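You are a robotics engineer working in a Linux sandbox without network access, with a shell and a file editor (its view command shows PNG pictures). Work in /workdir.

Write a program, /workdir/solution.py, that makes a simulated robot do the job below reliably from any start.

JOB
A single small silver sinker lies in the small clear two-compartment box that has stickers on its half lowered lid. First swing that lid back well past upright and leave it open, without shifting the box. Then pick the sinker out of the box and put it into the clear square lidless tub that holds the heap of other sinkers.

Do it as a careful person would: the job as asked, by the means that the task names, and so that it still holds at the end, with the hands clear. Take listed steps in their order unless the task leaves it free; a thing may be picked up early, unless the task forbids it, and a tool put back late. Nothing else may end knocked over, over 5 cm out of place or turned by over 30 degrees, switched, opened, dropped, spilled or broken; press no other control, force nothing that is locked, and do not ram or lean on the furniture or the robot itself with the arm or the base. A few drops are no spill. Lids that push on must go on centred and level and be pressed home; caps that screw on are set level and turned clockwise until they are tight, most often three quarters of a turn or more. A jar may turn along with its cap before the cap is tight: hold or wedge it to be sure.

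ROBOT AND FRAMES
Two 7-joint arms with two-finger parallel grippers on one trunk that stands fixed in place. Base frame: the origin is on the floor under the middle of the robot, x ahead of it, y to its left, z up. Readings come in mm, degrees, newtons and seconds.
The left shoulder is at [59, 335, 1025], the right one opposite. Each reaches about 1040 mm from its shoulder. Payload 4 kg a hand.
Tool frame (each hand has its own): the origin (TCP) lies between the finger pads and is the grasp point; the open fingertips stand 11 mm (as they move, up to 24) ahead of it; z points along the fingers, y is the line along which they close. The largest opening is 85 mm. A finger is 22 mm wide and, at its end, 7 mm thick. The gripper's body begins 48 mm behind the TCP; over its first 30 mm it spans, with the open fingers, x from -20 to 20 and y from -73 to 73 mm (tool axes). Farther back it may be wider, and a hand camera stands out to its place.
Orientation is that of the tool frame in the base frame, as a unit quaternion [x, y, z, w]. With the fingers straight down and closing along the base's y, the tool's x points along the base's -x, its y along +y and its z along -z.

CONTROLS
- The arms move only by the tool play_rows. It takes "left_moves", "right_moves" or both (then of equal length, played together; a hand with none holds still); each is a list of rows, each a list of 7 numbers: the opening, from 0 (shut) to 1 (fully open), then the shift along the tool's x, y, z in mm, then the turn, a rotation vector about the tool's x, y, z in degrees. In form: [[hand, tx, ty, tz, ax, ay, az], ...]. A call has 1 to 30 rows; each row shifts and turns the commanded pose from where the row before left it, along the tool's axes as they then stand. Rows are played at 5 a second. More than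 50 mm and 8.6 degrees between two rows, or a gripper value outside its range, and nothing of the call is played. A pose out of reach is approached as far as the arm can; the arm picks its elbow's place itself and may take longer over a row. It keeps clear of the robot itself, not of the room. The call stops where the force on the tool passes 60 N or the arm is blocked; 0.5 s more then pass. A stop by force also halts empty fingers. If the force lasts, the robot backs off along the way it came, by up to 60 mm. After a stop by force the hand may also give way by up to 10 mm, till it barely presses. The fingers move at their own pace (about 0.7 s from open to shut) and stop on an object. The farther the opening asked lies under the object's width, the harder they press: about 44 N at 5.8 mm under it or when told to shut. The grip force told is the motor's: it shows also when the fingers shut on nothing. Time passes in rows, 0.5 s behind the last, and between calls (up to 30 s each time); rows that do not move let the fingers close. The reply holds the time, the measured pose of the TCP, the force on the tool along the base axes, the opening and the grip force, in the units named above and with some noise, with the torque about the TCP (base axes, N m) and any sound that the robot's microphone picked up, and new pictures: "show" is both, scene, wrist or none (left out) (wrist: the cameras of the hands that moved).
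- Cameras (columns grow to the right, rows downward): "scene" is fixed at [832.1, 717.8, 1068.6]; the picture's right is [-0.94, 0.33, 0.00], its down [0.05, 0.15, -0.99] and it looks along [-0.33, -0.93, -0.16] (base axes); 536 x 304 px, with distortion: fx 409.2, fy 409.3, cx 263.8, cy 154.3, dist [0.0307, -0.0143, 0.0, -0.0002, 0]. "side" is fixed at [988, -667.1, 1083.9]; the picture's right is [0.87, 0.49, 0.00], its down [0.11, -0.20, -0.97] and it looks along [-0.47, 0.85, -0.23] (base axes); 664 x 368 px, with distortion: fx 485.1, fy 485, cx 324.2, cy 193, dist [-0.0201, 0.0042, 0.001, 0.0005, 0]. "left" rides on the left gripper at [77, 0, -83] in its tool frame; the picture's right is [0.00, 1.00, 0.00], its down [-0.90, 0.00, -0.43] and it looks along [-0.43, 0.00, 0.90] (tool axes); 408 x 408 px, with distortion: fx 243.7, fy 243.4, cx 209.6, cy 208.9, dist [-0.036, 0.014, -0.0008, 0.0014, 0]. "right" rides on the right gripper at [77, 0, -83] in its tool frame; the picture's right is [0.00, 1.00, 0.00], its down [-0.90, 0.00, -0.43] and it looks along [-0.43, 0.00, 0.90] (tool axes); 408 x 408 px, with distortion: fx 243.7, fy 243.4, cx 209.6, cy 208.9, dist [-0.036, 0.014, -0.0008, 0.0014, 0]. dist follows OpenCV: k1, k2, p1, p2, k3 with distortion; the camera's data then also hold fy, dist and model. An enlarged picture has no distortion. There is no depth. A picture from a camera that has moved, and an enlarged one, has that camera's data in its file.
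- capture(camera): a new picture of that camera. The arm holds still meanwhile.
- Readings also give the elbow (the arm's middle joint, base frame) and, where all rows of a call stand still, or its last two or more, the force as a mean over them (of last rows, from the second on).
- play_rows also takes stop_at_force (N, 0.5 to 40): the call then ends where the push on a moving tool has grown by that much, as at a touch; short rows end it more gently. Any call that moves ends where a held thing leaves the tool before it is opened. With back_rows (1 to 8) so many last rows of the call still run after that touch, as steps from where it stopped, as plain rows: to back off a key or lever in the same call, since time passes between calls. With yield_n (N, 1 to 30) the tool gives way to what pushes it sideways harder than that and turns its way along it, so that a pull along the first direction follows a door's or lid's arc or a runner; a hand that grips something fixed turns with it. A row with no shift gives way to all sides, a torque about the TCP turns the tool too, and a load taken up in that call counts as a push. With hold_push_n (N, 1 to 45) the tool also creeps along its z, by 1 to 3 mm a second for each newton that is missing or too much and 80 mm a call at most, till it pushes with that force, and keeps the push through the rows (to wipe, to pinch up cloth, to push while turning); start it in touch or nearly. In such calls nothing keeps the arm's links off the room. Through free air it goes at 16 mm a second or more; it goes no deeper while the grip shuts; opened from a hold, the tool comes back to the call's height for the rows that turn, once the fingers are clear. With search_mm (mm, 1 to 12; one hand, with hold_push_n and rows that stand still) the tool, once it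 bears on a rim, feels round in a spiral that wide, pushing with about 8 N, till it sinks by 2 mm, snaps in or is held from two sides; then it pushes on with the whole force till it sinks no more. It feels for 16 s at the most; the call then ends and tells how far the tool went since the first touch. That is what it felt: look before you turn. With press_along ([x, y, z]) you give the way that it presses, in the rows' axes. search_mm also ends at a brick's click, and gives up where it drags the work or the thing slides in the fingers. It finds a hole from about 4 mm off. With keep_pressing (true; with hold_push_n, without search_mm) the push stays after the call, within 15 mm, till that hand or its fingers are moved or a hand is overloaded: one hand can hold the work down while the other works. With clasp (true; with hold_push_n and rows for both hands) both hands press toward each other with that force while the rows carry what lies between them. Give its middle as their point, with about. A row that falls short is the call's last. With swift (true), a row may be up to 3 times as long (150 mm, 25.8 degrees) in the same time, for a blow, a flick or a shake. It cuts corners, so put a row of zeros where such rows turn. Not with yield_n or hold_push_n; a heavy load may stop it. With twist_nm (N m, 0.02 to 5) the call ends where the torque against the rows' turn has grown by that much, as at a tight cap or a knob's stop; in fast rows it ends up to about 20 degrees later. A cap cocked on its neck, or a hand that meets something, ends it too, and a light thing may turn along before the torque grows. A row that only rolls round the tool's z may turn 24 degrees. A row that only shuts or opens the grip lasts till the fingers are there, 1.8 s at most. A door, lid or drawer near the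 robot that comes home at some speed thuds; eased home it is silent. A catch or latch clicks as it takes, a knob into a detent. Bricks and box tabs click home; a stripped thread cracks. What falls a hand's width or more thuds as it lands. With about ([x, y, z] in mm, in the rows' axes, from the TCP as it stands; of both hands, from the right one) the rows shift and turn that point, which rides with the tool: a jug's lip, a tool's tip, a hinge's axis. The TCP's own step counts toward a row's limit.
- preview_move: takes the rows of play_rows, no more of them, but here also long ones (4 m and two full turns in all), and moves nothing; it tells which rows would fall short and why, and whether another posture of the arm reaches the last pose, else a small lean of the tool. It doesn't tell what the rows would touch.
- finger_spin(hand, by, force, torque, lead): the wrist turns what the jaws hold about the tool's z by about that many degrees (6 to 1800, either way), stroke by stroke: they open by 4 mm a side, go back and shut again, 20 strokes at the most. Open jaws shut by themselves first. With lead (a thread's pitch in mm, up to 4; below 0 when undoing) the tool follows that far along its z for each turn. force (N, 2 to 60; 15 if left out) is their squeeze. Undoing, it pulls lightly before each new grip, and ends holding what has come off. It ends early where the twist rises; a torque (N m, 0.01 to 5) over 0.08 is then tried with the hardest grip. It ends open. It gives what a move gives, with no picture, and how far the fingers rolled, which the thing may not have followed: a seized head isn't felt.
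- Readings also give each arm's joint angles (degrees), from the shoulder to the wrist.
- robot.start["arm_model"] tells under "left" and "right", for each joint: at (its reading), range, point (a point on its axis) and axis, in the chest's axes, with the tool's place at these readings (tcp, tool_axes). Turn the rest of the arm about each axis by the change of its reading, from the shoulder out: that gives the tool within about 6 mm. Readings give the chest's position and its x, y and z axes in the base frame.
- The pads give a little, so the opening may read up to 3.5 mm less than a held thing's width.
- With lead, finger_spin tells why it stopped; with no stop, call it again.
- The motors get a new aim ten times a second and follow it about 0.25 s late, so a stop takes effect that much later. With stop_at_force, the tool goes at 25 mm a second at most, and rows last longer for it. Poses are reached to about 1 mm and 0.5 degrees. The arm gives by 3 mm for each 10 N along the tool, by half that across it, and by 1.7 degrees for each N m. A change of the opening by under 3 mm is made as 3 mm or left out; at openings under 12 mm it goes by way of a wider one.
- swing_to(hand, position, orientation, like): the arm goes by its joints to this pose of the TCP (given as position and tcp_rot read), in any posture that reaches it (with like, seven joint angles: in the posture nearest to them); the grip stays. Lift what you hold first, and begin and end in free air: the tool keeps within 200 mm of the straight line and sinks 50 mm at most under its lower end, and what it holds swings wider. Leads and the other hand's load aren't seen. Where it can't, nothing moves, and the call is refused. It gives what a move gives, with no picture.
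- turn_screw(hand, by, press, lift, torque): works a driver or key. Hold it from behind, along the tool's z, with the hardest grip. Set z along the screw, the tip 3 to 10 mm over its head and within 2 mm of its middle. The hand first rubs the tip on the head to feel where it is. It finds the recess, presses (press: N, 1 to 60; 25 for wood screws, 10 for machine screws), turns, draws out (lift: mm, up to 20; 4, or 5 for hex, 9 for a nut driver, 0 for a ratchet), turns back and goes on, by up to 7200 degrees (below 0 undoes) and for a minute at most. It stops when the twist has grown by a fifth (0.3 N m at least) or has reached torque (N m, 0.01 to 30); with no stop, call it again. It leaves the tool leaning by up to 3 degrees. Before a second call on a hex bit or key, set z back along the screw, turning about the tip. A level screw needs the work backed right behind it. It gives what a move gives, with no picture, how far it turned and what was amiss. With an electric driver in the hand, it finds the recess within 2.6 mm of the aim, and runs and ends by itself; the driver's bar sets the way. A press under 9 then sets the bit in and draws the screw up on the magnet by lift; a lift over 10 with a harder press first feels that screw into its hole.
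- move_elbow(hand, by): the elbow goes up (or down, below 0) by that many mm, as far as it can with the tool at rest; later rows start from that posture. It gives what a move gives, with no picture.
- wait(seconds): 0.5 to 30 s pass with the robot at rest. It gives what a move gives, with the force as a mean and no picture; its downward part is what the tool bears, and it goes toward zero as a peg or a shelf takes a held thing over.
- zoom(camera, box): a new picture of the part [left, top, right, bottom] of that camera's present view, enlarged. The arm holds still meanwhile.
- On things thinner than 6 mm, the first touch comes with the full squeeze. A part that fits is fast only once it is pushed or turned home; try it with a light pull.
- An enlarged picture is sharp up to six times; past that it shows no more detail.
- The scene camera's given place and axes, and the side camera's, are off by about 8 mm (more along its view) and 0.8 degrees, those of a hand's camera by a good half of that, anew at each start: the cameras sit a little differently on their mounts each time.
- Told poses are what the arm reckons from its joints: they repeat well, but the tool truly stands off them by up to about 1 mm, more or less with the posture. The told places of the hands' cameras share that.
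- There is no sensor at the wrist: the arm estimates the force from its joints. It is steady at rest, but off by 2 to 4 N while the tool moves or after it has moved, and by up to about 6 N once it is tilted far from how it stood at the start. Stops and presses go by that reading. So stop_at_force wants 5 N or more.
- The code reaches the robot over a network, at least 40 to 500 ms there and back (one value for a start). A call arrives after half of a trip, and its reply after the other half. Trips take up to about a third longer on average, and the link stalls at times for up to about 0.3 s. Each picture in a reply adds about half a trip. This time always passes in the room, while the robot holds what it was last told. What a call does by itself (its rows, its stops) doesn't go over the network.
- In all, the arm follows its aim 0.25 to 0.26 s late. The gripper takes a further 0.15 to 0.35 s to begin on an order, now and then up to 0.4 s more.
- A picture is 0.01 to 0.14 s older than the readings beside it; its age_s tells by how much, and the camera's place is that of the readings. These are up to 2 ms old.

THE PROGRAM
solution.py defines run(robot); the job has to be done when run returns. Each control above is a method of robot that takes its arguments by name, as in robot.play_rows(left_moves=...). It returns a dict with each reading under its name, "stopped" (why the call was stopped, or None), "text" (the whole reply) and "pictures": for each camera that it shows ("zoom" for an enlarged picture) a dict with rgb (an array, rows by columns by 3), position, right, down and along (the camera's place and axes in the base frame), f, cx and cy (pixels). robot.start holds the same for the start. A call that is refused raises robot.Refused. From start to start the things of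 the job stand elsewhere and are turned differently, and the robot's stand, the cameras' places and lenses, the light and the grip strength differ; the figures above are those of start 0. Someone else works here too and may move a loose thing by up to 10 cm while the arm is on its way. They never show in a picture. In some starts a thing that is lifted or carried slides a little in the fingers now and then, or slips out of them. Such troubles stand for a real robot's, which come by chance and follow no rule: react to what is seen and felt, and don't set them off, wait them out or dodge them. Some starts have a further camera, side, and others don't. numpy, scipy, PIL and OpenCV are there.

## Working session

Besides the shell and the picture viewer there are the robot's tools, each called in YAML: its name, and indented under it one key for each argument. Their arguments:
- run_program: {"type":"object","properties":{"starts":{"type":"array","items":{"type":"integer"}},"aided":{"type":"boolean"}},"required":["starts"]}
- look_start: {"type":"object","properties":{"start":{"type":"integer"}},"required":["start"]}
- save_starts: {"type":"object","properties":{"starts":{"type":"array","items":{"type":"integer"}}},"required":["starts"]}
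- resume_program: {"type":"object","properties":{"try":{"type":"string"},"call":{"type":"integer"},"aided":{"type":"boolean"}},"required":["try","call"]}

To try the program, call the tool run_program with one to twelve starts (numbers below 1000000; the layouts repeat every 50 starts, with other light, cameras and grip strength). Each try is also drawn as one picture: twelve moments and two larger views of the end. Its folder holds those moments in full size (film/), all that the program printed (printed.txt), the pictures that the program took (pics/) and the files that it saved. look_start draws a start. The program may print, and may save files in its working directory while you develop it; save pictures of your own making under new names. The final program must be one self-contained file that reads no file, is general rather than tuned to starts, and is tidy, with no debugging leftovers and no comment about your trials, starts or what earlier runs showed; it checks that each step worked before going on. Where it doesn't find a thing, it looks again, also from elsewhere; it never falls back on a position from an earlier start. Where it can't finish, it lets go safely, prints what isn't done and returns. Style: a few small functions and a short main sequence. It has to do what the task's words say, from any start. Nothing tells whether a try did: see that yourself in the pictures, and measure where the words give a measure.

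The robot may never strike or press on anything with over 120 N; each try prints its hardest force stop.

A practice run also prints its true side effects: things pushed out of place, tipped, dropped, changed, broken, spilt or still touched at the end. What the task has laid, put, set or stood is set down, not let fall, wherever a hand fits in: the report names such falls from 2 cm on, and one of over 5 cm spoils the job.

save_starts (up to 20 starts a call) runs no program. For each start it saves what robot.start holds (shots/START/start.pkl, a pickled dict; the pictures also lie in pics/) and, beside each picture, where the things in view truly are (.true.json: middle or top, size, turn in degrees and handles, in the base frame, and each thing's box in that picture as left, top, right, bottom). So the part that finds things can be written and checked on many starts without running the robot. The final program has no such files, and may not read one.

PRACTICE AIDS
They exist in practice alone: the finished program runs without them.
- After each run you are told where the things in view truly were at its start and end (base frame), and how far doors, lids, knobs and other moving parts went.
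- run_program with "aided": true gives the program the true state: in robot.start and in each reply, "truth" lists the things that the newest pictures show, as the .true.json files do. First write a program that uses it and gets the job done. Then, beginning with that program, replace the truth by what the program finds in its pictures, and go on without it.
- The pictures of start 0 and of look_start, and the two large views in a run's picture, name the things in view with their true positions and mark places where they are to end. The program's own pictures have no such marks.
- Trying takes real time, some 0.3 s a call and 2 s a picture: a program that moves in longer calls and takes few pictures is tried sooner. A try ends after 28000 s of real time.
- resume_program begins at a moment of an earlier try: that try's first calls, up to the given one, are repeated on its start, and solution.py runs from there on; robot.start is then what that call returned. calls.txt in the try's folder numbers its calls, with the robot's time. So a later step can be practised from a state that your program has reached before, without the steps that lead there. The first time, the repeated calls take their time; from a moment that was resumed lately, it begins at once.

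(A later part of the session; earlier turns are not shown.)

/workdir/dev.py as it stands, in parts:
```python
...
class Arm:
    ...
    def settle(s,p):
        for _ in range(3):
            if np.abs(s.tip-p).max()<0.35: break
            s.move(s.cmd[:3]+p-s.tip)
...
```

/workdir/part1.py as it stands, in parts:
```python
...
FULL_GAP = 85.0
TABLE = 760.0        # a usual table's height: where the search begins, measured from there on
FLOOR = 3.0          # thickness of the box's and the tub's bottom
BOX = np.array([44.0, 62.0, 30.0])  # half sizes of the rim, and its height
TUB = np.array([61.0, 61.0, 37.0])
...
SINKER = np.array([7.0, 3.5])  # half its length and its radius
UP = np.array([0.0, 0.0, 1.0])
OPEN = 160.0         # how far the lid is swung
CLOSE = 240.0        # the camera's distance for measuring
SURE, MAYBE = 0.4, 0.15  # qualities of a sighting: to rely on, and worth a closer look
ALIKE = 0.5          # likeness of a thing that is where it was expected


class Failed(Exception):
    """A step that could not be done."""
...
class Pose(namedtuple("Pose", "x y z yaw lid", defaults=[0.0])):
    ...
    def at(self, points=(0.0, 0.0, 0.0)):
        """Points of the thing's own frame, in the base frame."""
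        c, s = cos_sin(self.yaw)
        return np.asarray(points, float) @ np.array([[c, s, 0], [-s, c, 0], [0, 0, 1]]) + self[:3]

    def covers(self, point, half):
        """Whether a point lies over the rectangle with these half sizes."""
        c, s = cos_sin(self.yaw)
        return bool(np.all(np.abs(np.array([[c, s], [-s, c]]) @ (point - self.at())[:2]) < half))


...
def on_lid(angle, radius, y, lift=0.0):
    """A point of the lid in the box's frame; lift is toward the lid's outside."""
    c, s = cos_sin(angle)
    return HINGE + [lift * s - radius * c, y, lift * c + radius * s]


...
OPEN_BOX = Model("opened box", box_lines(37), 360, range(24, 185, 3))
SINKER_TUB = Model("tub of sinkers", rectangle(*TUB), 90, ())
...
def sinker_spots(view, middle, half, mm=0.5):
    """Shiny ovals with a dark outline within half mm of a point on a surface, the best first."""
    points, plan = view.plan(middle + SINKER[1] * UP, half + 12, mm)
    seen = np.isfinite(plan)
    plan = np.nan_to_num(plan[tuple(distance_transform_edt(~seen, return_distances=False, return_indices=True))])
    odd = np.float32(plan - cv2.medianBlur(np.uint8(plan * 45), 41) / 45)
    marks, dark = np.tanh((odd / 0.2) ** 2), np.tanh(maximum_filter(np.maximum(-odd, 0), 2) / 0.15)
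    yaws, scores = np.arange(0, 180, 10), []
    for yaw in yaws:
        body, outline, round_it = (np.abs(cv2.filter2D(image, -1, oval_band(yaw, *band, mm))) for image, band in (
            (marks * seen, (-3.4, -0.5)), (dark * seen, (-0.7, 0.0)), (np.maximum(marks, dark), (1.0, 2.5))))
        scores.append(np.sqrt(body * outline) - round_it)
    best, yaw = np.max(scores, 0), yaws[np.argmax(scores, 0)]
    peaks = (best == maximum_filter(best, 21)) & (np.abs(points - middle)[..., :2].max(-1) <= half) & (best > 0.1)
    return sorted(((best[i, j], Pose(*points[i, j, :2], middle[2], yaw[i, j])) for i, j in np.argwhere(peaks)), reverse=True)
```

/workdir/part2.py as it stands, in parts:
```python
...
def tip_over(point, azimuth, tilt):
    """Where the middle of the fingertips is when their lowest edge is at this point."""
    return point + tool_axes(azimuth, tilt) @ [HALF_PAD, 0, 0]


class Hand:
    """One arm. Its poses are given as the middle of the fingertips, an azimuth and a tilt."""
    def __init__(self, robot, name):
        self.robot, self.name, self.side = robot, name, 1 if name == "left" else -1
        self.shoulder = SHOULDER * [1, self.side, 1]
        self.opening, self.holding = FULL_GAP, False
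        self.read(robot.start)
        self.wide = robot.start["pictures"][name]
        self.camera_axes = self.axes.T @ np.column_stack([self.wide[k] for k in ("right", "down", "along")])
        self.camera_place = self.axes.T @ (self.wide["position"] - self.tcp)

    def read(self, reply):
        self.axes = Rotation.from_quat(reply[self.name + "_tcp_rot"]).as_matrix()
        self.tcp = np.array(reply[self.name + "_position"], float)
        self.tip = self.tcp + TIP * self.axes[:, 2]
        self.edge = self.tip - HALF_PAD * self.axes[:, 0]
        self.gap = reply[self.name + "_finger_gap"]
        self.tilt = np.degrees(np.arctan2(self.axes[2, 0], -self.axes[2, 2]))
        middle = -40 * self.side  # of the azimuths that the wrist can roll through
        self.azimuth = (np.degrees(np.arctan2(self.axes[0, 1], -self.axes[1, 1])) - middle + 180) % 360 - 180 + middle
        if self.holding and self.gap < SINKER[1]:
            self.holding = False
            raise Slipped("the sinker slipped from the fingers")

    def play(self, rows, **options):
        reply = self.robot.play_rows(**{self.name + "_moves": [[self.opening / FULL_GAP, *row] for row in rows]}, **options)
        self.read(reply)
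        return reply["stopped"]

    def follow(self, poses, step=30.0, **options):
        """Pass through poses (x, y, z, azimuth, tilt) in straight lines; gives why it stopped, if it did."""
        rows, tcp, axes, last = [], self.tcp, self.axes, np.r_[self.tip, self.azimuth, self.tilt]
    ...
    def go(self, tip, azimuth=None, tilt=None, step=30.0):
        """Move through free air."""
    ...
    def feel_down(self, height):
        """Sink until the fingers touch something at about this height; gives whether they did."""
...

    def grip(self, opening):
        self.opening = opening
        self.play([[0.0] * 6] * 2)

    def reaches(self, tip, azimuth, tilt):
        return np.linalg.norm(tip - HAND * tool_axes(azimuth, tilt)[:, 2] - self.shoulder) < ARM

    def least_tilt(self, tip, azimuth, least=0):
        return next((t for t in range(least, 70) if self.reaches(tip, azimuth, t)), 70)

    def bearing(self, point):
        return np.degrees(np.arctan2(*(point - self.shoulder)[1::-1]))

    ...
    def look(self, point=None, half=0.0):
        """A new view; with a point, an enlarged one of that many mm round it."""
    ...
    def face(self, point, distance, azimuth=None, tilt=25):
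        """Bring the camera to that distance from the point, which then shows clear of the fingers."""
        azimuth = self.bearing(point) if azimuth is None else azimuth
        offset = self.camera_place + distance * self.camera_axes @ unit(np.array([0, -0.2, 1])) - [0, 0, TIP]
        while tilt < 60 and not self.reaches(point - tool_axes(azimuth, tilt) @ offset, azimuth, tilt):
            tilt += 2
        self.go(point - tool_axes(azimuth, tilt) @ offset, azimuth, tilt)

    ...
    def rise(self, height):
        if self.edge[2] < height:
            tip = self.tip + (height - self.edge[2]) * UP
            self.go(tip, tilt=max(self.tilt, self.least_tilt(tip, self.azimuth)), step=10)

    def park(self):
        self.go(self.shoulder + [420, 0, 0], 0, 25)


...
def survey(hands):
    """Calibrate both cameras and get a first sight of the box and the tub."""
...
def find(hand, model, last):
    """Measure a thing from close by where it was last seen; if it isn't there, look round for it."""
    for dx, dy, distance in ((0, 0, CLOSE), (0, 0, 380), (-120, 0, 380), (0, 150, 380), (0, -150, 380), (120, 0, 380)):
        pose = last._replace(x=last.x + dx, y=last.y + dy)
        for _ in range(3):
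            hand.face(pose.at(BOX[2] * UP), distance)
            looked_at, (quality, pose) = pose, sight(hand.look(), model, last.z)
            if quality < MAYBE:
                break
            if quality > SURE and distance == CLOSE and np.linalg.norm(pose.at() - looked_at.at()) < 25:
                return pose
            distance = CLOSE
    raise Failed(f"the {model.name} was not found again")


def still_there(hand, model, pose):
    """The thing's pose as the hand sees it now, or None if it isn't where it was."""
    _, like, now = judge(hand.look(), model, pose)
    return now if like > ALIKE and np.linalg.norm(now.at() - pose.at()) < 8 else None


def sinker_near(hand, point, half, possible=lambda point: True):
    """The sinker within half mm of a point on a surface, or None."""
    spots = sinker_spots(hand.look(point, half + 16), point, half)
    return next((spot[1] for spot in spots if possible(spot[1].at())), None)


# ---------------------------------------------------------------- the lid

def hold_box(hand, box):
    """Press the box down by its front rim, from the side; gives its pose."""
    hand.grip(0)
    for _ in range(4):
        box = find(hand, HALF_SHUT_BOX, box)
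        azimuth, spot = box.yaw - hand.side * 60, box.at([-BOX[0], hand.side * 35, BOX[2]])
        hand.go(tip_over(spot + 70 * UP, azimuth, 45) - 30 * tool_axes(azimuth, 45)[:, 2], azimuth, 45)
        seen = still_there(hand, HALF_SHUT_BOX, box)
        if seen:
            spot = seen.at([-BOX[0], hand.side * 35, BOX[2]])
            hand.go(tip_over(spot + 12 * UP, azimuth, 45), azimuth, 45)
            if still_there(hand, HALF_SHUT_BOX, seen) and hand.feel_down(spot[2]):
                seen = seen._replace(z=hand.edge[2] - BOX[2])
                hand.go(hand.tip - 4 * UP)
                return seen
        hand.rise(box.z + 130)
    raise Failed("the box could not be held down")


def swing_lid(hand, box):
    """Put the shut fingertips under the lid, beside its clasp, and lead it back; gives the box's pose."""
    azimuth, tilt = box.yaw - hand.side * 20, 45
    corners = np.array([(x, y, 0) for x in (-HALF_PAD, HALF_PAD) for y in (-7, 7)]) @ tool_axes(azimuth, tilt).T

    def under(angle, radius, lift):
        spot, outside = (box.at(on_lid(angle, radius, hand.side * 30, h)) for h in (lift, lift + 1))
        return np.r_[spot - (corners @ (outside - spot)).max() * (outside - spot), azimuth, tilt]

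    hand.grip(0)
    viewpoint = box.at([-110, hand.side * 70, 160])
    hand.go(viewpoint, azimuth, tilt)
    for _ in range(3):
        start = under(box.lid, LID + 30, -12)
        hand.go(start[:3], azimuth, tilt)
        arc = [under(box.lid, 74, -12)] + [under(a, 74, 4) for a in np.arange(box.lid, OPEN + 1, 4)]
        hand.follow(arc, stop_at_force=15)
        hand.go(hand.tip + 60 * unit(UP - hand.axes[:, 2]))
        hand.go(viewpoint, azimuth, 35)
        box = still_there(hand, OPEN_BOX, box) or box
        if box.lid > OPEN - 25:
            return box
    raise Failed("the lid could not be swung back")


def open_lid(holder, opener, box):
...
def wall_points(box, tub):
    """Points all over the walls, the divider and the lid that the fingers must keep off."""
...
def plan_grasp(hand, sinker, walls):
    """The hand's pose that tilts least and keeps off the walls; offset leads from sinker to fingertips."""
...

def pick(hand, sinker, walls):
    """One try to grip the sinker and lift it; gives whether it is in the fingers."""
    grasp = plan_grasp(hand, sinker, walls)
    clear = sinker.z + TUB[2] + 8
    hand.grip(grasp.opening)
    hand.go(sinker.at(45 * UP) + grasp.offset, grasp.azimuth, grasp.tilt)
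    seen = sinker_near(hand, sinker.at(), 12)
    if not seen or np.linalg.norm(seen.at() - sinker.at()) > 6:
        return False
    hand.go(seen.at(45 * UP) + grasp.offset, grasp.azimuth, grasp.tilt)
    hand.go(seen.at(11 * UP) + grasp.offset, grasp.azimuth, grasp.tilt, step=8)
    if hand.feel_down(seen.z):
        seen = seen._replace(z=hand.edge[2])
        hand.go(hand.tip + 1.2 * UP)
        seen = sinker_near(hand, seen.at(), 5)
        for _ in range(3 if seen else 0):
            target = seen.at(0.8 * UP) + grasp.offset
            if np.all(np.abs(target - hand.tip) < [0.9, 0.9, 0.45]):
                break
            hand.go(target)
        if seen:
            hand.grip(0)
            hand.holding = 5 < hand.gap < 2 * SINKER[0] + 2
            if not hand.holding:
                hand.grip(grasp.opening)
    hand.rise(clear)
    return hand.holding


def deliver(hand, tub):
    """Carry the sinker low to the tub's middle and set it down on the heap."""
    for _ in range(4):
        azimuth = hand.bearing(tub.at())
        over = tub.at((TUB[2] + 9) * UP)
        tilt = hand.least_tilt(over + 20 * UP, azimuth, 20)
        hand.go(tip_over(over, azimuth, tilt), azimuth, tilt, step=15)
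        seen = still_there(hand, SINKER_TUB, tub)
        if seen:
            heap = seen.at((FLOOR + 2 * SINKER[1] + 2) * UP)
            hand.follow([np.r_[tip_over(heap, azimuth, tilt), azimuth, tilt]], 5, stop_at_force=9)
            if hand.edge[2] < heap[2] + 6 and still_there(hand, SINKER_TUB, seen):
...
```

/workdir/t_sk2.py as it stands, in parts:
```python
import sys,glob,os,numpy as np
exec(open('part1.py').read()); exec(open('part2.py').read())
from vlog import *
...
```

```bash
cd /workdir && python - <<'EOF'
p=open('part1.py').read()
p=p.replace("& (best > 0.1)\n","& (best > FAINT)\n")
p=p.replace("ALIKE = 0.5          # likeness of a thing that is where it was expected\n","ALIKE = 0.5          # likeness of a thing that is where it was expected\nPLAIN, FAINT = 0.42, 0.24  # scores of a sinker that is plain to see, and of a possible one\n")
open('part1.py','w').write(p)
p=open('part2.py').read()
def rep(a,b):
    global p
    assert p.count(a)==1,a
    p=p.replace(a,b)
rep('''        self.read(reply)
        return reply["stopped"]
''','''        self.read(reply)
        if reply["stopped"] and self.holding:
            self.read(self.robot.wait(seconds=1.0))  # emptied fingers shut meanwhile
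        return reply["stopped"]
''')
rep('''self.opening, self.holding = FULL_GAP, False''','''self.opening, self.holding = FULL_GAP, None  # holding: where the held sinker was taken from''')
rep('''            self.holding = False
            raise Slipped''','''            self.holding = None
            raise Slipped''')
rep('''    def reaches(self''','''    def let_go(self):
        self.holding = None
        self.grip(20)

    def reaches(self''')
old=p[p.index("def sinker_near("):p.index("# ---------------------------------------------------------------- the lid")]
rep(old,'''def sinker_near(hand, point, half, possible=lambda point: True):
    """The likeliest sinker within half mm of a point on a surface: its score and its pose, or None."""
    spots = sinker_spots(hand.look(point, half + 16), point, half)
    return next((spot for spot in spots if possible(spot[1].at())), (0.0, None))


def find_sinker(hand, box, tub, last):
    """Look in the box from several sides, and over the table round where the sinker last was."""
    def in_box(point):
        return box.covers(point, BOX[:2] - 2)

    def on_table(point):
        return not in_box(point) and not tub.covers(point, TUB[:2] - 3) and hand.can_grip(point)

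    def box_look(turn):
        return box.at(FLOOR * UP), hand.bearing(box.at()) + turn, 2 * turn, in_box

    shifts = sorted(np.mgrid[-180:181:90, -180:181:90].reshape(2, -1).T, key=np.linalg.norm)
    tiles = [(np.r_[last[:2] + shift, box.z], None, 0, on_table) for shift in shifts[:21]]
    best = (0.0, None)
    for point, azimuth, _, possible in [box_look(0)] + tiles[:9] + [box_look(-35), box_look(35)] + tiles[9:]:
        if best[0] < PLAIN and hand.can_grip(point):
            hand.face(point, CLOSE + 20, azimuth)
            best = max(best, sinker_near(hand, point, 66, possible), key=lambda spot: spot[0])
    return best[1]


''')
rep('''    def bearing(self''','''    def can_grip(self, point):
        return self.least_tilt(point, self.bearing(point)) < 45 and point[0] > 400

    def bearing(self''')
rep('''    azimuth, tilt = box.yaw - hand.side * 20, 45
''','''    azimuth = box.yaw - hand.side * 20
    tilt = hand.least_tilt(box.at(on_lid(OPEN, 74, hand.side * 30)), azimuth, 45)
''')
rep('''    for _ in range(3):
        start = under''','''    for force in (15, 25, 40):
        start = under''')
rep("hand.follow(arc, stop_at_force=15)","hand.follow(arc, stop_at_force=force)")
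old=p[p.index("def pick("):]
rep(old,'''def pick(hand, sinker, walls):
    """One try to grip the sinker and lift it; gives whether it is in the fingers."""
    grasp = plan_grasp(hand, sinker, walls)
    hand.grip(grasp.opening)
    hand.go(sinker.at(45 * UP) + grasp.offset, grasp.azimuth, grasp.tilt)
    _, seen = sinker_near(hand, sinker.at(), 7)
    if not seen:
        return False
    hand.go(seen.at(45 * UP) + grasp.offset, grasp.azimuth, grasp.tilt)
    hand.go(seen.at(11 * UP) + grasp.offset, grasp.azimuth, grasp.tilt, step=8)
    if hand.feel_down(seen.z):
        floor = seen._replace(z=hand.edge[2]).at()
        hand.go(hand.tip + 1.2 * UP)
        _, seen = sinker_near(hand, floor, 5)
        if seen:
            hand.settle(seen.at(0.8 * UP) + grasp.offset)
            hand.grip(0)
            if 5 < hand.gap < 2 * SINKER[0] + 2:
                hand.holding = (hand.tip, hand.azimuth, hand.tilt)
            else:
                hand.grip(grasp.opening)
    hand.rise(sinker.z + CARRY - FLOOR)
    return hand.holding is not None


def deliver(hand, tub):
    """Carry the sinker low to the tub's middle and set it down on the heap."""
    for _ in range(4):
        azimuth, over = hand.bearing(tub.at()), tub.at(CARRY * UP)
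        tilt = hand.least_tilt(over + 20 * UP, azimuth, 20)
        hand.go(tip_over(over, azimuth, tilt), azimuth, tilt, step=15)
        seen = still_there(hand, SINKER_TUB, tub)
        if seen:
            heap = seen.at((FLOOR + 2 * SINKER[1] + 1) * UP)
            hand.follow([np.r_[tip_over(heap, azimuth, tilt), azimuth, tilt]], 5, stop_at_force=9)
            if hand.edge[2] < heap[2] + 8 and still_there(hand, SINKER_TUB, seen):
                hand.let_go()
                return
            hand.rise(over[2])
        tub = find(hand, SINKER_TUB, tub)
    raise Failed("the sinker could not be set down in the tub")


def move_sinker(hand, box, tub):
    """Bring the sinker into the tub, picking it up again if it slips on the way."""
    lost_at = None
    for _ in range(7):
        hand.rise(box.z + 90)
        tub, box = find(hand, SINKER_TUB, tub), find(hand, OPEN_BOX, box)
        sinker = find_sinker(hand, box, tub, box.at() if lost_at is None else lost_at)
        if not sinker and lost_at is not None and tub.covers(lost_at, TUB[:2] + 20):
            return
        if not sinker:
            raise Failed("the sinker was not found")
        try:
            if pick(hand, sinker, wall_points(box, tub)):
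                return deliver(hand, tub)
        except Slipped:
            lost_at = hand.tip
            if tub.covers(lost_at, TUB[:2] - 20) and still_there(hand, SINKER_TUB, tub):
                return
    raise Failed("the sinker could not be picked up")


def check_end(hand, box):
    hand.rise(box.z + 90)
    hand.grip(0)
    if hand.gap > SINKER[1]:
        raise Failed("something is still between the fingers")
    if find(hand, OPEN_BOX, box).lid < OPEN - 35:
        raise Failed("the lid has not stayed open")


def withdraw(hand):
    """Put a sinker that is still held back where it came from, and take the hand away."""
    if hand.holding:
        tip, azimuth, tilt = hand.holding
        hand.go(tip + 2 * CARRY * UP, azimuth, tilt)
        hand.follow([np.r_[tip, azimuth, tilt]], 5, stop_at_force=9)
        hand.let_go()
    hand.rise(TABLE + 130)
    hand.park()


def run(robot):
    hands = Hand(robot, "left"), Hand(robot, "right")
    try:
        box, tub = survey(hands)
        picker, opener = sorted(hands, key=lambda hand: max(
            np.linalg.norm(thing.at() - hand.shoulder) for thing in (box, tub)))
        box = open_lid(picker, opener, box)
        move_sinker(picker, box, tub)
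        check_end(picker, box)
        print("Done: the lid is open and the sinker is in the tub.")
    except (Failed, robot.Refused) as why:
        print("Not done:", why)
    for hand in hands:
        try:
            withdraw(hand)
        except (Failed, robot.Refused) as why:
            print(f"The {hand.name} hand is not clear:", why)
''')
rep('''    def grip(self, opening):''','''    def settle(self, tip):
        """Get the fingertips exactly to a place close by."""
        for _ in range(3):
            if np.any(np.abs(tip - self.tip) > [0.9, 0.9, 0.45]):
                self.go(tip)

    def grip(self, opening):''')
open('part2.py','w').write(p)
p=open('part1.py').read()
rep("CLOSE = 240.0 ","CARRY = TUB[2] + 9   # how high over the table the sinker is carried\nCLOSE = 240.0 ")
open('part1.py','w').write(p)
EOF
cat > short.sh <<'EOF'
#!/bin/bash
grep -v '^\s*$' runs/$1/printed.txt | sed -e 's/lid\[[^]]*\]/lid/' -e 's/still_there/st/' -e 's/sinker_near/sn/' -e 's/move_sinker/ms/' -e 's/stopped in row//' -e 's/the force on the tool changed by as much as was asked/touch/' | cut -c1-210
EOF
chmod +x short.sh
cat > summ.py <<'EOF'
import sys,glob,re,os
for r in [r for a in sys.argv[1:] for r in sorted(glob.glob('runs/'+a),key=lambda s:(s[:8],int(s.split('start')[1])))]:
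    t=open(r+'/printed.txt').read()
    looks=re.findall(r'#\d+ (\w) (\S+)',t)
    def span(k):
        p=[tuple(map(int,m)) for m in re.findall(k+r'\[(-?\d+), (-?\d+), (-?\d+)\]',t)]
        return max((max(abs(a-b) for a,b in zip(q,p[0])) for q in p),default=-1)
    print(r[5:],'looks',len(looks),'picker',looks[-1][0],'boxmove',span(' box'),'tubmove',span('tub'),'gaps',re.findall(r'grip to 0.0 gap ([1-9]\S*)',t),re.findall(r'Grasp\((\S+?,\S+?),',t),'slip' if 'held thing' in t else '',re.findall(r'^(Done|Not done.*|The .* hand.*|Traceback)',t,re.M))
EOF
cat part1.py part2.py devlog.py > solution.py; python -c "import solution"
```

```text
(no output)
```

run_program:
  starts: [9,10,11,12,13,14,15,16,17,18,19,20]
  aided: true

```text
start 9: the program ran to its end; ended at 170 s after 79 calls; force stops 0; side effects: none; picture: runs/009_start9/film.png
truly, at the start (base frame, mm): labelled sorting box lid middle [817.0, 120.0, 826.0], turned to 44.9 degrees (shut 0.0, open 182.0); sinker tub middle [732.0, -82.0, 778.0], turned 134.0 degrees; sinker middle [696.0, -109.0, 767.0], turned 123.0 degrees; sinker middle [706.0, -117.0, 767.0], turned -156.0 degrees; sinker middle [706.0, -103.0, 767.0], turned -76.0 degrees; sinker middle [702.0, -89.0, 767.0], turned -13.0 degrees; sinker middle [712.0, -127.0, 767.0], turned 173.0 degrees; sinker middle [704.0, -81.0, 767.0], turned -33.0 degrees; sinker middle [721.0, -108.0, 767.0], turned 146.0 degrees; sinker middle [710.0, -72.0, 767.0], turned -61.0 degrees; sinker middle [719.0, -98.0, 767.0], turned -29.0 degrees; sinker middle [730.0, -129.0, 767.0], turned 6.0 degrees; sinker middle [723.0, -88.0, 767.0], turned 119.0 degrees; sinker middle [712.0, -59.0, 767.0], turned 116.0 degrees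; sinker middle [732.0, -118.0, 767.0], turned 30.0 degrees; sinker middle [734.0, -97.0, 767.0], turned 35.0 degrees
truly, at the end (base frame, mm): labelled sorting box lid middle [890.0, 120.0, 803.0], turned to 157.3 degrees (shut 0.0, open 182.0); spare sinker middle [730.0, -88.0, 767.0], turned -29.0 degrees; sinker tub middle [732.0, -82.0, 778.0], turned 134.0 degrees; sinker middle [712.0, -127.0, 767.0], turned 173.0 degrees; sinker middle [696.0, -109.0, 767.0], turned 123.0 degrees; sinker middle [706.0, -117.0, 767.0], turned -156.0 degrees; sinker middle [706.0, -103.0, 767.0], turned -76.0 degrees; sinker middle [730.0, -129.0, 767.0], turned 6.0 degrees; sinker middle [702.0, -89.0, 767.0], turned -13.0 degrees; sinker middle [721.0, -108.0, 767.0], turned 146.0 degrees; sinker middle [732.0, -118.0, 767.0], turned 30.0 degrees; sinker middle [719.0, -98.0, 767.0], turned -29.0 degrees; sinker middle [746.0, -130.0, 767.0], turned 22.0 degrees; sinker middle [704.0, -81.0, 767.0], turned -33.0 degrees; sinker middle [721.0, -90.0, 767.0], turned 118.0 degrees
truly, parts that move: labelled sorting box lid turns from 0 (shut) to 182 (open) degrees: 44.9 at the start, 44.8 to 157.3 on the way, 157.3 at the end

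start 10: the program ran to its end; ended at 128 s after 67 calls; force stops 0; side effects: none; picture: runs/009_start10/film.png
truly, at the start (base frame, mm): labelled sorting box lid middle [817.0, 120.0, 826.0], turned to 44.9 degrees (shut 0.0, open 182.0); spare sinker middle [800.0, 87.0, 767.0], turned -90.0 degrees; sinker tub middle [721.0, -148.0, 778.0], turned 173.0 degrees; sinker middle [691.0, -143.0, 767.0], turned 155.0 degrees; sinker middle [694.0, -123.0, 767.0], turned -26.0 degrees; sinker middle [697.0, -154.0, 767.0], turned -21.0 degrees; sinker middle [699.0, -111.0, 767.0], turned 156.0 degrees; sinker middle [700.0, -135.0, 767.0], turned -18.0 degrees; sinker middle [699.0, -165.0, 767.0], turned 6.0 degrees; sinker middle [703.0, -173.0, 767.0], turned 26.0 degrees; sinker middle [708.0, -100.0, 767.0], turned -105.0 degrees; sinker middle [711.0, -126.0, 767.0], turned 170.0 degrees; sinker middle [714.0, -137.0, 767.0], turned -95.0 degrees; sinker middle [711.0, -192.0, 767.0], turned 162.0 degrees; sinker middle [714.0, -181.0, 767.0], turned -36.0 degrees; sinker middle [718.0, -159.0, 767.0], turned 159.0 degrees
truly, at the end (base frame, mm): labelled sorting box lid middle [890.0, 121.0, 803.0], turned to 157.8 degrees (shut 0.0, open 182.0); spare sinker middle [722.0, -155.0, 767.0], turned 1.0 degrees; sinker tub middle [721.0, -148.0, 778.0], turned 173.0 degrees; sinker middle [711.0, -192.0, 767.0], turned 162.0 degrees; sinker middle [703.0, -173.0, 767.0], turned 26.0 degrees; sinker middle [699.0, -165.0, 767.0], turned 6.0 degrees; sinker middle [714.0, -181.0, 767.0], turned -36.0 degrees; sinker middle [697.0, -154.0, 767.0], turned -21.0 degrees; sinker middle [723.0, -192.0, 767.0], turned -117.0 degrees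; sinker middle [691.0, -143.0, 767.0], turned 155.0 degrees; sinker middle [734.0, -195.0, 767.0], turned -148.0 degrees; sinker middle [721.0, -169.0, 767.0], turned 10.0 degrees; sinker middle [717.0, -161.0, 767.0], turned 159.0 degrees; sinker middle [729.0, -175.0, 767.0], turned -175.0 degrees; sinker middle [700.0, -135.0, 767.0], turned -18.0 degrees; sinker middle [694.0, -123.0, 767.0], turned -26.0 degrees
truly, parts that move: labelled sorting box lid turns from 0 (shut) to 182 (open) degrees: 44.9 at the start, 44.9 to 157.8 on the way, 157.8 at the end; pliers handle turns from 0 (shut) to 28 (open) degrees: 0 at the start, 0 to 0 on the way, 0 at the end

start 11: the program ran to its end; ended at 117 s after 66 calls; force stops 0; side effects: none; picture: runs/009_start11/film.png
truly, at the start (base frame, mm): labelled sorting box lid middle [817.0, 120.0, 826.0], turned to 44.9 degrees (shut 0.0, open 182.0); sinker tub middle [789.0, -73.0, 778.0], turned -3.0 degrees; sinker middle [745.0, -67.0, 767.0], turned -126.0 degrees; sinker middle [754.0, -98.0, 767.0], turned -79.0 degrees; sinker middle [746.0, -48.0, 767.0], turned -115.0 degrees; sinker middle [754.0, -82.0, 767.0], turned 179.0 degrees; sinker middle [754.0, -73.0, 767.0], turned -174.0 degrees; sinker middle [756.0, -59.0, 767.0], turned -43.0 degrees; sinker middle [765.0, -112.0, 767.0], turned -78.0 degrees; sinker middle [765.0, -96.0, 767.0], turned 64.0 degrees; sinker middle [758.0, -37.0, 767.0], turned -130.0 degrees; sinker middle [767.0, -73.0, 767.0], turned -61.0 degrees; sinker middle [765.0, -47.0, 767.0], turned -107.0 degrees; sinker middle [776.0, -102.0, 767.0], turned 26.0 degrees; sinker middle [777.0, -115.0, 767.0], turned -129.0 degrees; sinker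 middle [776.0, -88.0, 767.0], turned 118.0 degrees
truly, at the end (base frame, mm): labelled sorting box lid middle [890.0, 120.0, 803.0], turned to 157.0 degrees (shut 0.0, open 182.0); spare sinker middle [793.0, -70.0, 767.0], turned -38.0 degrees; sinker tub middle [789.0, -73.0, 778.0], turned -3.0 degrees
truly, parts that move: labelled sorting box lid turns from 0 (shut) to 182 (open) degrees: 44.9 at the start, 44.9 to 157 on the way, 157 at the end

start 12: the program ran to its end; ended at 115 s after 66 calls; force stops 0; side effects: none; picture: runs/009_start12/film.png
truly, at the start (base frame, mm): labelled sorting box lid middle [767.0, 70.0, 826.0], turned to 44.9 degrees (shut 0.0, open 182.0); spare sinker middle [750.0, 37.0, 767.0], turned -90.0 degrees; sinker tub middle [706.0, -222.0, 778.0], turned 91.0 degrees; sinker middle [661.0, -218.0, 767.0], turned 80.0 degrees; sinker middle [661.0, -242.0, 767.0], turned 130.0 degrees; sinker middle [663.0, -231.0, 767.0], turned 162.0 degrees; sinker middle [673.0, -220.0, 767.0], turned -118.0 degrees; sinker middle [673.0, -256.0, 767.0], turned -36.0 degrees; sinker middle [679.0, -207.0, 767.0], turned -56.0 degrees; sinker middle [680.0, -234.0, 767.0], turned 104.0 degrees; sinker middle [682.0, -248.0, 767.0], turned -13.0 degrees; sinker middle [686.0, -226.0, 767.0], turned -71.0 degrees; sinker middle [687.0, -202.0, 767.0], turned -76.0 degrees; sinker middle [684.0, -267.0, 767.0], turned -21.0 degrees; sinker middle [695.0, -221.0, 767.0], turned 77.0 degrees; sinker middle [697.0, -199.0, 767.0], turned -103.0 degrees
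truly, at the end (base frame, mm): labelled sorting box lid middle [839.0, 70.0, 803.0], turned to 157.2 degrees (shut 0.0, open 182.0); spare sinker middle [706.0, -217.0, 767.0], turned 172.0 degrees; sinker tub middle [706.0, -222.0, 778.0], turned 91.0 degrees; sinker middle [661.0, -242.0, 767.0], turned 130.0 degrees; sinker middle [673.0, -256.0, 767.0], turned -36.0 degrees; sinker middle [663.0, -231.0, 767.0], turned 162.0 degrees; sinker middle [661.0, -218.0, 767.0], turned 80.0 degrees; sinker middle [684.0, -267.0, 767.0], turned -21.0 degrees; sinker middle [682.0, -248.0, 767.0], turned -13.0 degrees; sinker middle [680.0, -234.0, 767.0], turned 104.0 degrees; sinker middle [673.0, -220.0, 767.0], turned -118.0 degrees; sinker middle [695.0, -256.0, 767.0], turned 52.0 degrees; sinker middle [686.0, -226.0, 767.0], turned -71.0 degrees; sinker middle [704.0, -266.0, 767.0], turned -32.0 degrees; sinker middle [679.0, -207.0, 767.0], turned -56.0 degrees; sinker middle [697.0, -235.0, 767.0], turned -7.0 degrees
truly, parts that move: labelled sorting box lid turns from 0 (shut) to 182 (open) degrees: 44.9 at the start, 44.9 to 157.2 on the way, 157.2 at the end

start 13: the program ran to its end; ended at 155 s after 91 calls; force stops 0; side effects: none; picture: runs/009_start13/film.png
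truly, at the start (base frame, mm): labelled sorting box lid middle [767.0, 70.0, 826.0], turned to 44.9 degrees (shut 0.0, open 182.0); spare sinker middle [750.0, 37.0, 767.0], turned -90.0 degrees; sinker tub middle [693.0, -263.0, 778.0], turned 177.0 degrees; sinker middle [662.0, -259.0, 767.0], turned 159.0 degrees; sinker middle [664.0, -239.0, 767.0], turned -22.0 degrees; sinker middle [669.0, -228.0, 767.0], turned 160.0 degrees; sinker middle [671.0, -251.0, 767.0], turned -15.0 degrees; sinker middle [670.0, -271.0, 767.0], turned -18.0 degrees; sinker middle [672.0, -281.0, 767.0], turned 10.0 degrees; sinker middle [677.0, -216.0, 767.0], turned -101.0 degrees; sinker middle [676.0, -289.0, 767.0], turned 30.0 degrees; sinker middle [682.0, -241.0, 767.0], turned 173.0 degrees; sinker middle [685.0, -253.0, 767.0], turned -92.0 degrees; sinker middle [689.0, -221.0, 767.0], turned -31.0 degrees; sinker middle [690.0, -274.0, 767.0], turned 162.0 degrees; sinker middle [692.0, -232.0, 767.0], turned -9.0 degrees
truly, at the end (base frame, mm): labelled sorting box lid middle [840.0, 82.0, 803.0], turned to 157.5 degrees (shut 0.0, open 182.0); spare sinker middle [698.0, -271.0, 767.0], turned 177.0 degrees; sinker tub middle [693.0, -263.0, 778.0], turned 177.0 degrees; sinker middle [662.0, -259.0, 767.0], turned 159.0 degrees; sinker middle [672.0, -281.0, 767.0], turned 10.0 degrees; sinker middle [670.0, -271.0, 767.0], turned -18.0 degrees; sinker middle [676.0, -289.0, 767.0], turned 30.0 degrees; sinker middle [664.0, -239.0, 767.0], turned -22.0 degrees; sinker middle [685.0, -308.0, 767.0], turned 166.0 degrees; sinker middle [671.0, -251.0, 767.0], turned -15.0 degrees; sinker middle [688.0, -296.0, 767.0], turned -33.0 degrees; sinker middle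 [669.0, -228.0, 767.0], turned 160.0 degrees; sinker middle [689.0, -276.0, 767.0], turned 163.0 degrees; sinker middle [698.0, -307.0, 767.0], turned -113.0 degrees; sinker middle [685.0, -253.0, 767.0], turned -92.0 degrees; sinker middle [695.0, -284.0, 767.0], turned 14.0 degrees
truly, parts that move: labelled sorting box lid turns from 0 (shut) to 182 (open) degrees: 44.9 at the start, 44.9 to 157.5 on the way, 157.5 at the end

start 14: the program ran to its end; ended at 137 s after 66 calls; force stops 0; side effects: none; picture: runs/009_start14/film.png
truly, at the start (base frame, mm): labelled sorting box lid middle [767.0, 70.0, 826.0], turned to 44.9 degrees (shut 0.0, open 182.0); spare sinker middle [750.0, 37.0, 767.0], turned -90.0 degrees; sinker tub middle [758.0, -172.0, 778.0], turned 88.0 degrees; sinker middle [712.0, -189.0, 767.0], turned 127.0 degrees; sinker middle [714.0, -178.0, 767.0], turned 158.0 degrees; sinker middle [713.0, -165.0, 767.0], turned 77.0 degrees; sinker middle [733.0, -215.0, 767.0], turned -24.0 degrees; sinker middle [732.0, -197.0, 767.0], turned -16.0 degrees; sinker middle [725.0, -168.0, 767.0], turned -122.0 degrees; sinker middle [731.0, -182.0, 767.0], turned 100.0 degrees; sinker middle [737.0, -174.0, 767.0], turned -75.0 degrees; sinker middle [745.0, -205.0, 767.0], turned 49.0 degrees; sinker middle [732.0, -156.0, 767.0], turned -59.0 degrees; sinker middle [753.0, -216.0, 767.0], turned -35.0 degrees; sinker middle [749.0, -185.0, 767.0], turned -10.0 degrees; sinker middle [740.0, -151.0, 767.0], turned -79.0 degrees
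truly, at the end (base frame, mm): labelled sorting box lid middle [839.0, 69.0, 803.0], turned to 157.7 degrees (shut 0.0, open 182.0); spare sinker middle [762.0, -172.0, 767.0], turned 170.0 degrees; sinker tub middle [758.0, -172.0, 778.0], turned 88.0 degrees; sinker middle [712.0, -189.0, 767.0], turned 127.0 degrees; sinker middle [723.0, -204.0, 767.0], turned -39.0 degrees; sinker middle [733.0, -215.0, 767.0], turned -24.0 degrees; sinker middle [714.0, -178.0, 767.0], turned 158.0 degrees; sinker middle [732.0, -197.0, 767.0], turned -16.0 degrees; sinker middle [713.0, -165.0, 767.0], turned 77.0 degrees; sinker middle [731.0, -182.0, 767.0], turned 100.0 degrees; sinker middle [745.0, -205.0, 767.0], turned 49.0 degrees; sinker middle [725.0, -168.0, 767.0], turned -122.0 degrees; sinker middle [753.0, -216.0, 767.0], turned -35.0 degrees; sinker middle [737.0, -174.0, 767.0], turned -75.0 degrees; sinker middle [759.0, -207.0, 767.0], turned -83.0 degrees; sinker middle [749.0, -185.0, 767.0], turned -10.0 degrees
truly, parts that move: labelled sorting box lid turns from 0 (shut) to 182 (open) degrees: 44.9 at the start, 44.9 to 157.7 on the way, 157.7 at the end

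start 15: the program ran to its end; ended at 126 s after 67 calls; force stops 0; side effects: none; picture: runs/009_start15/film.png
truly, at the start (base frame, mm): labelled sorting box lid middle [767.0, 70.0, 826.0], turned to 44.9 degrees (shut 0.0, open 182.0); sinker tub middle [740.0, -143.0, 778.0], turned 145.0 degrees; sinker middle [710.0, -177.0, 767.0], turned 133.0 degrees; sinker middle [712.0, -156.0, 767.0], turned -3.0 degrees; sinker middle [713.0, -147.0, 767.0], turned -22.0 degrees; sinker middle [718.0, -168.0, 767.0], turned -65.0 degrees; sinker middle [721.0, -183.0, 767.0], turned -145.0 degrees; sinker middle [716.0, -137.0, 767.0], turned -50.0 degrees; sinker middle [729.0, -191.0, 767.0], turned -176.0 degrees; sinker middle [716.0, -124.0, 767.0], turned 127.0 degrees; sinker middle [730.0, -161.0, 767.0], turned -18.0 degrees; sinker middle [734.0, -171.0, 767.0], turned 157.0 degrees; sinker middle [732.0, -151.0, 767.0], turned 130.0 degrees; sinker middle [728.0, -121.0, 767.0], turned -47.0 degrees; sinker middle [747.0, -190.0, 767.0], turned 17.0 degrees; sinker middle [746.0, -178.0, 767.0], turned 41.0 degrees
truly, at the end (base frame, mm): labelled sorting box lid middle [839.0, 70.0, 804.0], turned to 156.4 degrees (shut 0.0, open 182.0); spare sinker middle [736.0, -140.0, 767.0], turned -137.0 degrees; sinker tub middle [740.0, -143.0, 778.0], turned 145.0 degrees; sinker middle [710.0, -177.0, 767.0], turned 133.0 degrees; sinker middle [721.0, -183.0, 767.0], turned -145.0 degrees; sinker middle [729.0, -191.0, 767.0], turned -176.0 degrees; sinker middle [718.0, -168.0, 767.0], turned -65.0 degrees; sinker middle [712.0, -156.0, 767.0], turned -3.0 degrees; sinker middle [713.0, -147.0, 767.0], turned -22.0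 degrees; sinker middle [734.0, -171.0, 767.0], turned 157.0 degrees; sinker middle [747.0, -190.0, 767.0], turned 17.0 degrees; sinker middle [730.0, -161.0, 767.0], turned -18.0 degrees; sinker middle [716.0, -137.0, 767.0], turned -50.0 degrees; sinker middle [746.0, -178.0, 767.0], turned 41.0 degrees; sinker middle [732.0, -151.0, 767.0], turned 130.0 degrees; sinker middle [716.0, -124.0, 767.0], turned 127.0 degrees
truly, parts that move: labelled sorting box lid turns from 0 (shut) to 182 (open) degrees: 44.9 at the start, 44.9 to 156.4 on the way, 156.4 at the end

start 16: the program ran to its end; ended at 121 s after 67 calls; force stops 0; side effects: none; picture: runs/009_start16/film.png
truly, at the start (base frame, mm): labelled sorting box lid middle [717.0, 70.0, 826.0], turned to 44.9 degrees (shut 0.0, open 182.0); sinker tub middle [662.0, -119.0, 778.0], turned 172.0 degrees; sinker middle [632.0, -113.0, 767.0], turned 154.0 degrees; sinker middle [639.0, -135.0, 767.0], turned 5.0 degrees; sinker middle [638.0, -125.0, 767.0], turned -22.0 degrees; sinker middle [643.0, -143.0, 767.0], turned 25.0 degrees; sinker middle [635.0, -93.0, 767.0], turned -27.0 degrees; sinker middle [641.0, -105.0, 767.0], turned -19.0 degrees; sinker middle [651.0, -163.0, 767.0], turned 161.0 degrees; sinker middle [641.0, -82.0, 767.0], turned 155.0 degrees; sinker middle [654.0, -151.0, 767.0], turned -38.0 degrees; sinker middle [659.0, -130.0, 767.0], turned 157.0 degrees; sinker middle [655.0, -108.0, 767.0], turned -96.0 degrees; sinker middle [653.0, -96.0, 767.0], turned 169.0 degrees; sinker middle [662.0, -140.0, 767.0], turned 9.0 degrees; sinker middle [663.0, -163.0, 767.0], turned -118.0 degrees
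truly, at the end (base frame, mm): labelled sorting box lid middle [789.0, 70.0, 804.0], turned to 156.1 degrees (shut 0.0, open 182.0); spare sinker middle [665.0, -125.0, 767.0], turned -21.0 degrees; sinker tub middle [662.0, -119.0, 778.0], turned 172.0 degrees; sinker middle [651.0, -163.0, 767.0], turned 161.0 degrees; sinker middle [643.0, -143.0, 767.0], turned 25.0 degrees; sinker middle [663.0, -163.0, 767.0], turned -118.0 degrees; sinker middle [654.0, -151.0, 767.0], turned -38.0 degrees; sinker middle [639.0, -135.0, 767.0], turned 5.0 degrees; sinker middle [674.0, -167.0, 767.0], turned -149.0 degrees; sinker middle [638.0, -125.0, 767.0], turned -22.0 degrees; sinker middle [662.0, -140.0, 767.0], turned 9.0 degrees; sinker middle [669.0, -147.0, 767.0], turned -176.0 degrees; sinker middle [632.0, -113.0, 767.0], turned 154.0 degrees; sinker middle [657.0, -132.0, 767.0], turned 157.0 degrees; sinker middle [690.0, -157.0, 767.0], turned 45.0 degrees; sinker middle [684.0, -147.0, 767.0], turned 68.0 degrees
truly, parts that move: labelled sorting box lid turns from 0 (shut) to 182 (open) degrees: 44.9 at the start, 44.9 to 156.1 on the way, 156.1 at the end

start 17: the program ran to its end; ended at 136 s after 68 calls; force stops 0; side effects: none; picture: runs/009_start17/film.png
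truly, at the start (base frame, mm): labelled sorting box lid middle [767.0, 70.0, 826.0], turned to 44.9 degrees (shut 0.0, open 182.0); sinker tub middle [765.0, -225.0, 778.0], turned 161.0 degrees; labelled sorting box middle [749.0, 70.0, 775.0], turned -90.0 degrees
truly, at the end (base frame, mm): labelled sorting box lid middle [840.0, 70.0, 803.0], turned to 157.7 degrees (shut 0.0, open 182.0); spare sinker middle [764.0, -226.0, 767.0], turned -161.0 degrees; sinker tub middle [765.0, -225.0, 778.0], turned 161.0 degrees; sinker middle [746.0, -266.0, 767.0], turned 150.0 degrees; sinker middle [742.0, -245.0, 767.0], turned 14.0 degrees; sinker middle [740.0, -237.0, 767.0], turned -6.0 degrees; sinker middle [740.0, -226.0, 767.0], turned -33.0 degrees; sinker middle [752.0, -255.0, 767.0], turned -48.0 degrees; sinker middle [737.0, -213.0, 767.0], turned 144.0 degrees; sinker middle [758.0, -268.0, 767.0], turned -128.0 degrees; sinker middle [768.0, -274.0, 767.0], turned -160.0 degrees; sinker middle [761.0, -245.0, 767.0], turned -1.0 degrees; sinker middle [747.0, -207.0, 767.0], turned -30.0 degrees; sinker middle [760.0, -235.0, 767.0], turned 147.0 degrees; sinker middle [744.0, -194.0, 767.0], turned -38.0 degrees; sinker middle [767.0, -253.0, 767.0], turned 174.0 degrees
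truly, parts that move: labelled sorting box lid turns from 0 (shut) to 182 (open) degrees: 44.9 at the start, 44.9 to 157.7 on the way, 157.7 at the end

start 18: the program ran to its end; ended at 133 s after 67 calls; force stops 0; side effects: none; picture: runs/009_start18/film.png
truly, at the start (base frame, mm): labelled sorting box lid middle [767.0, 20.0, 826.0], turned to 44.9 degrees (shut 0.0, open 182.0); sinker tub middle [772.0, -295.0, 778.0], turned -89.0 degrees; sinker middle [722.0, -294.0, 767.0], turned -60.0 degrees; sinker middle [730.0, -287.0, 767.0], turned 145.0 degrees; sinker middle [726.0, -314.0, 767.0], turned -7.0 degrees; sinker middle [731.0, -274.0, 767.0], turned -163.0 degrees; sinker middle [730.0, -303.0, 767.0], turned 63.0 degrees; sinker middle [742.0, -284.0, 767.0], turned -60.0 degrees; sinker middle [741.0, -299.0, 767.0], turned 85.0 degrees; sinker middle [738.0, -322.0, 767.0], turned -106.0 degrees; sinker middle [744.0, -262.0, 767.0], turned -164.0 degrees; sinker middle [747.0, -273.0, 767.0], turned -21.0 degrees; sinker middle [751.0, -308.0, 767.0], turned -92.0 degrees; sinker middle [750.0, -326.0, 767.0], turned 72.0 degrees; sinker middle [756.0, -284.0, 767.0], turned 32.0 degrees; sinker middle [760.0, -261.0, 767.0], turned 93.0 degrees
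truly, at the end (base frame, mm): labelled sorting box lid middle [840.0, 21.0, 803.0], turned to 156.6 degrees (shut 0.0, open 182.0); spare sinker middle [778.0, -295.0, 767.0], turned -102.0 degrees; sinker tub middle [772.0, -295.0, 778.0], turned -89.0 degrees; sinker middle [722.0, -294.0, 767.0], turned -60.0 degrees; sinker middle [726.0, -314.0, 767.0], turned -7.0 degrees; sinker middle [730.0, -303.0, 767.0], turned 63.0 degrees; sinker middle [730.0, -287.0, 767.0], turned 145.0 degrees; sinker middle [731.0, -274.0, 767.0], turned -163.0 degrees; sinker middle [738.0, -322.0, 767.0], turned -106.0 degrees; sinker middle [741.0, -299.0, 767.0], turned 85.0 degrees; sinker middle [742.0, -284.0, 767.0], turned -60.0 degrees; sinker middle [750.0, -326.0, 767.0], turned 72.0 degrees; sinker middle [751.0, -308.0, 767.0], turned -92.0 degrees; sinker middle [744.0, -262.0, 767.0], turned -164.0 degrees; sinker middle [747.0, -273.0, 767.0], turned -21.0 degrees; sinker middle [756.0, -284.0, 767.0], turned 32.0 degrees
truly, parts that move: labelled sorting box lid turns from 0 (shut) to 182 (open) degrees: 44.9 at the start, 44.9 to 156.6 on the way, 156.6 at the end

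start 19: the program ran to its end; ended at 138 s after 67 calls; force stops 0; side effects: none; picture: runs/009_start19/film.png
truly, at the start (base frame, mm): labelled sorting box lid middle [717.0, 70.0, 826.0], turned to 44.9 degrees (shut 0.0, open 182.0); spare sinker middle [700.0, 37.0, 767.0], turned -90.0 degrees; sinker tub middle [669.0, -160.0, 778.0], turned 158.0 degrees; sinker middle [647.0, -200.0, 767.0], turned 146.0 degrees; sinker middle [645.0, -179.0, 767.0], turned 10.0 degrees; sinker middle [643.0, -170.0, 767.0], turned -9.0 degrees; sinker middle [644.0, -160.0, 767.0], turned -37.0 degrees; sinker middle [641.0, -147.0, 767.0], turned 140.0 degrees; sinker middle [654.0, -189.0, 767.0], turned -52.0 degrees; sinker middle [659.0, -203.0, 767.0], turned -132.0 degrees; sinker middle [664.0, -180.0, 767.0], turned -5.0 degrees; sinker middle [652.0, -141.0, 767.0], turned -34.0 degrees; sinker middle [663.0, -170.0, 767.0], turned 143.0 degrees; sinker middle [669.0, -209.0, 767.0], turned -163.0 degrees; sinker middle [650.0, -128.0, 767.0], turned -41.0 degrees; sinker middle [669.0, -189.0, 767.0], turned 170.0 degrees
truly, at the end (base frame, mm): labelled sorting box lid middle [790.0, 70.0, 804.0], turned to 156.5 degrees (shut 0.0, open 182.0); spare sinker middle [683.0, -163.0, 767.0], turned -79.0 degrees; sinker tub middle [669.0, -160.0, 778.0], turned 158.0 degrees; sinker middle [647.0, -200.0, 767.0], turned 146.0 degrees; sinker middle [659.0, -203.0, 767.0], turned -132.0 degrees; sinker middle [645.0, -179.0, 767.0], turned 10.0 degrees; sinker middle [654.0, -189.0, 767.0], turned -52.0 degrees; sinker middle [669.0, -209.0, 767.0], turned -163.0 degrees; sinker middle [643.0, -170.0, 767.0], turned -9.0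 degrees; sinker middle [669.0, -189.0, 767.0], turned 170.0 degrees; sinker middle [644.0, -160.0, 767.0], turned -37.0 degrees; sinker middle [664.0, -180.0, 767.0], turned -5.0 degrees; sinker middle [686.0, -204.0, 767.0], turned 30.0 degrees; sinker middle [663.0, -170.0, 767.0], turned 143.0 degrees; sinker middle [641.0, -147.0, 767.0], turned 140.0 degrees; sinker middle [683.0, -193.0, 767.0], turned 54.0 degrees
truly, parts that move: labelled sorting box lid turns from 0 (shut) to 182 (open) degrees: 44.9 at the start, 44.9 to 156.5 on the way, 156.5 at the end

start 20: the program ran to its end; ended at 114 s after 67 calls; force stops 0; side effects: none; picture: runs/009_start20/film.png
truly, at the start (base frame, mm): labelled sorting box lid middle [817.0, 70.0, 826.0], turned to 44.9 degrees (shut 0.0, open 182.0); sinker tub middle [797.0, -138.0, 778.0], turned -28.0 degrees; labelled sorting box middle [799.0, 70.0, 775.0], turned -90.0 degrees
truly, at the end (base frame, mm): labelled sorting box lid middle [889.0, 70.0, 802.0], turned to 158.1 degrees (shut 0.0, open 182.0); spare sinker middle [809.0, -135.0, 767.0], turned 148.0 degrees; sinker tub middle [797.0, -138.0, 778.0], turned -28.0 degrees; sinker middle [759.0, -164.0, 767.0], turned -102.0 degrees; sinker middle [772.0, -182.0, 767.0], turned 1.0 degrees; sinker middle [769.0, -171.0, 767.0], turned -154.0 degrees; sinker middle [754.0, -146.0, 767.0], turned -103.0 degrees; sinker middle [766.0, -149.0, 767.0], turned 40.0 degrees; sinker middle [773.0, -159.0, 767.0], turned 1.0 degrees; sinker middle [783.0, -178.0, 767.0], turned 124.0 degrees
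truly, parts that move: labelled sorting box lid turns from 0 (shut) to 182 (open) degrees: 44.9 at the start, 44.9 to 158.1 on the way, 158.1 at the end
```

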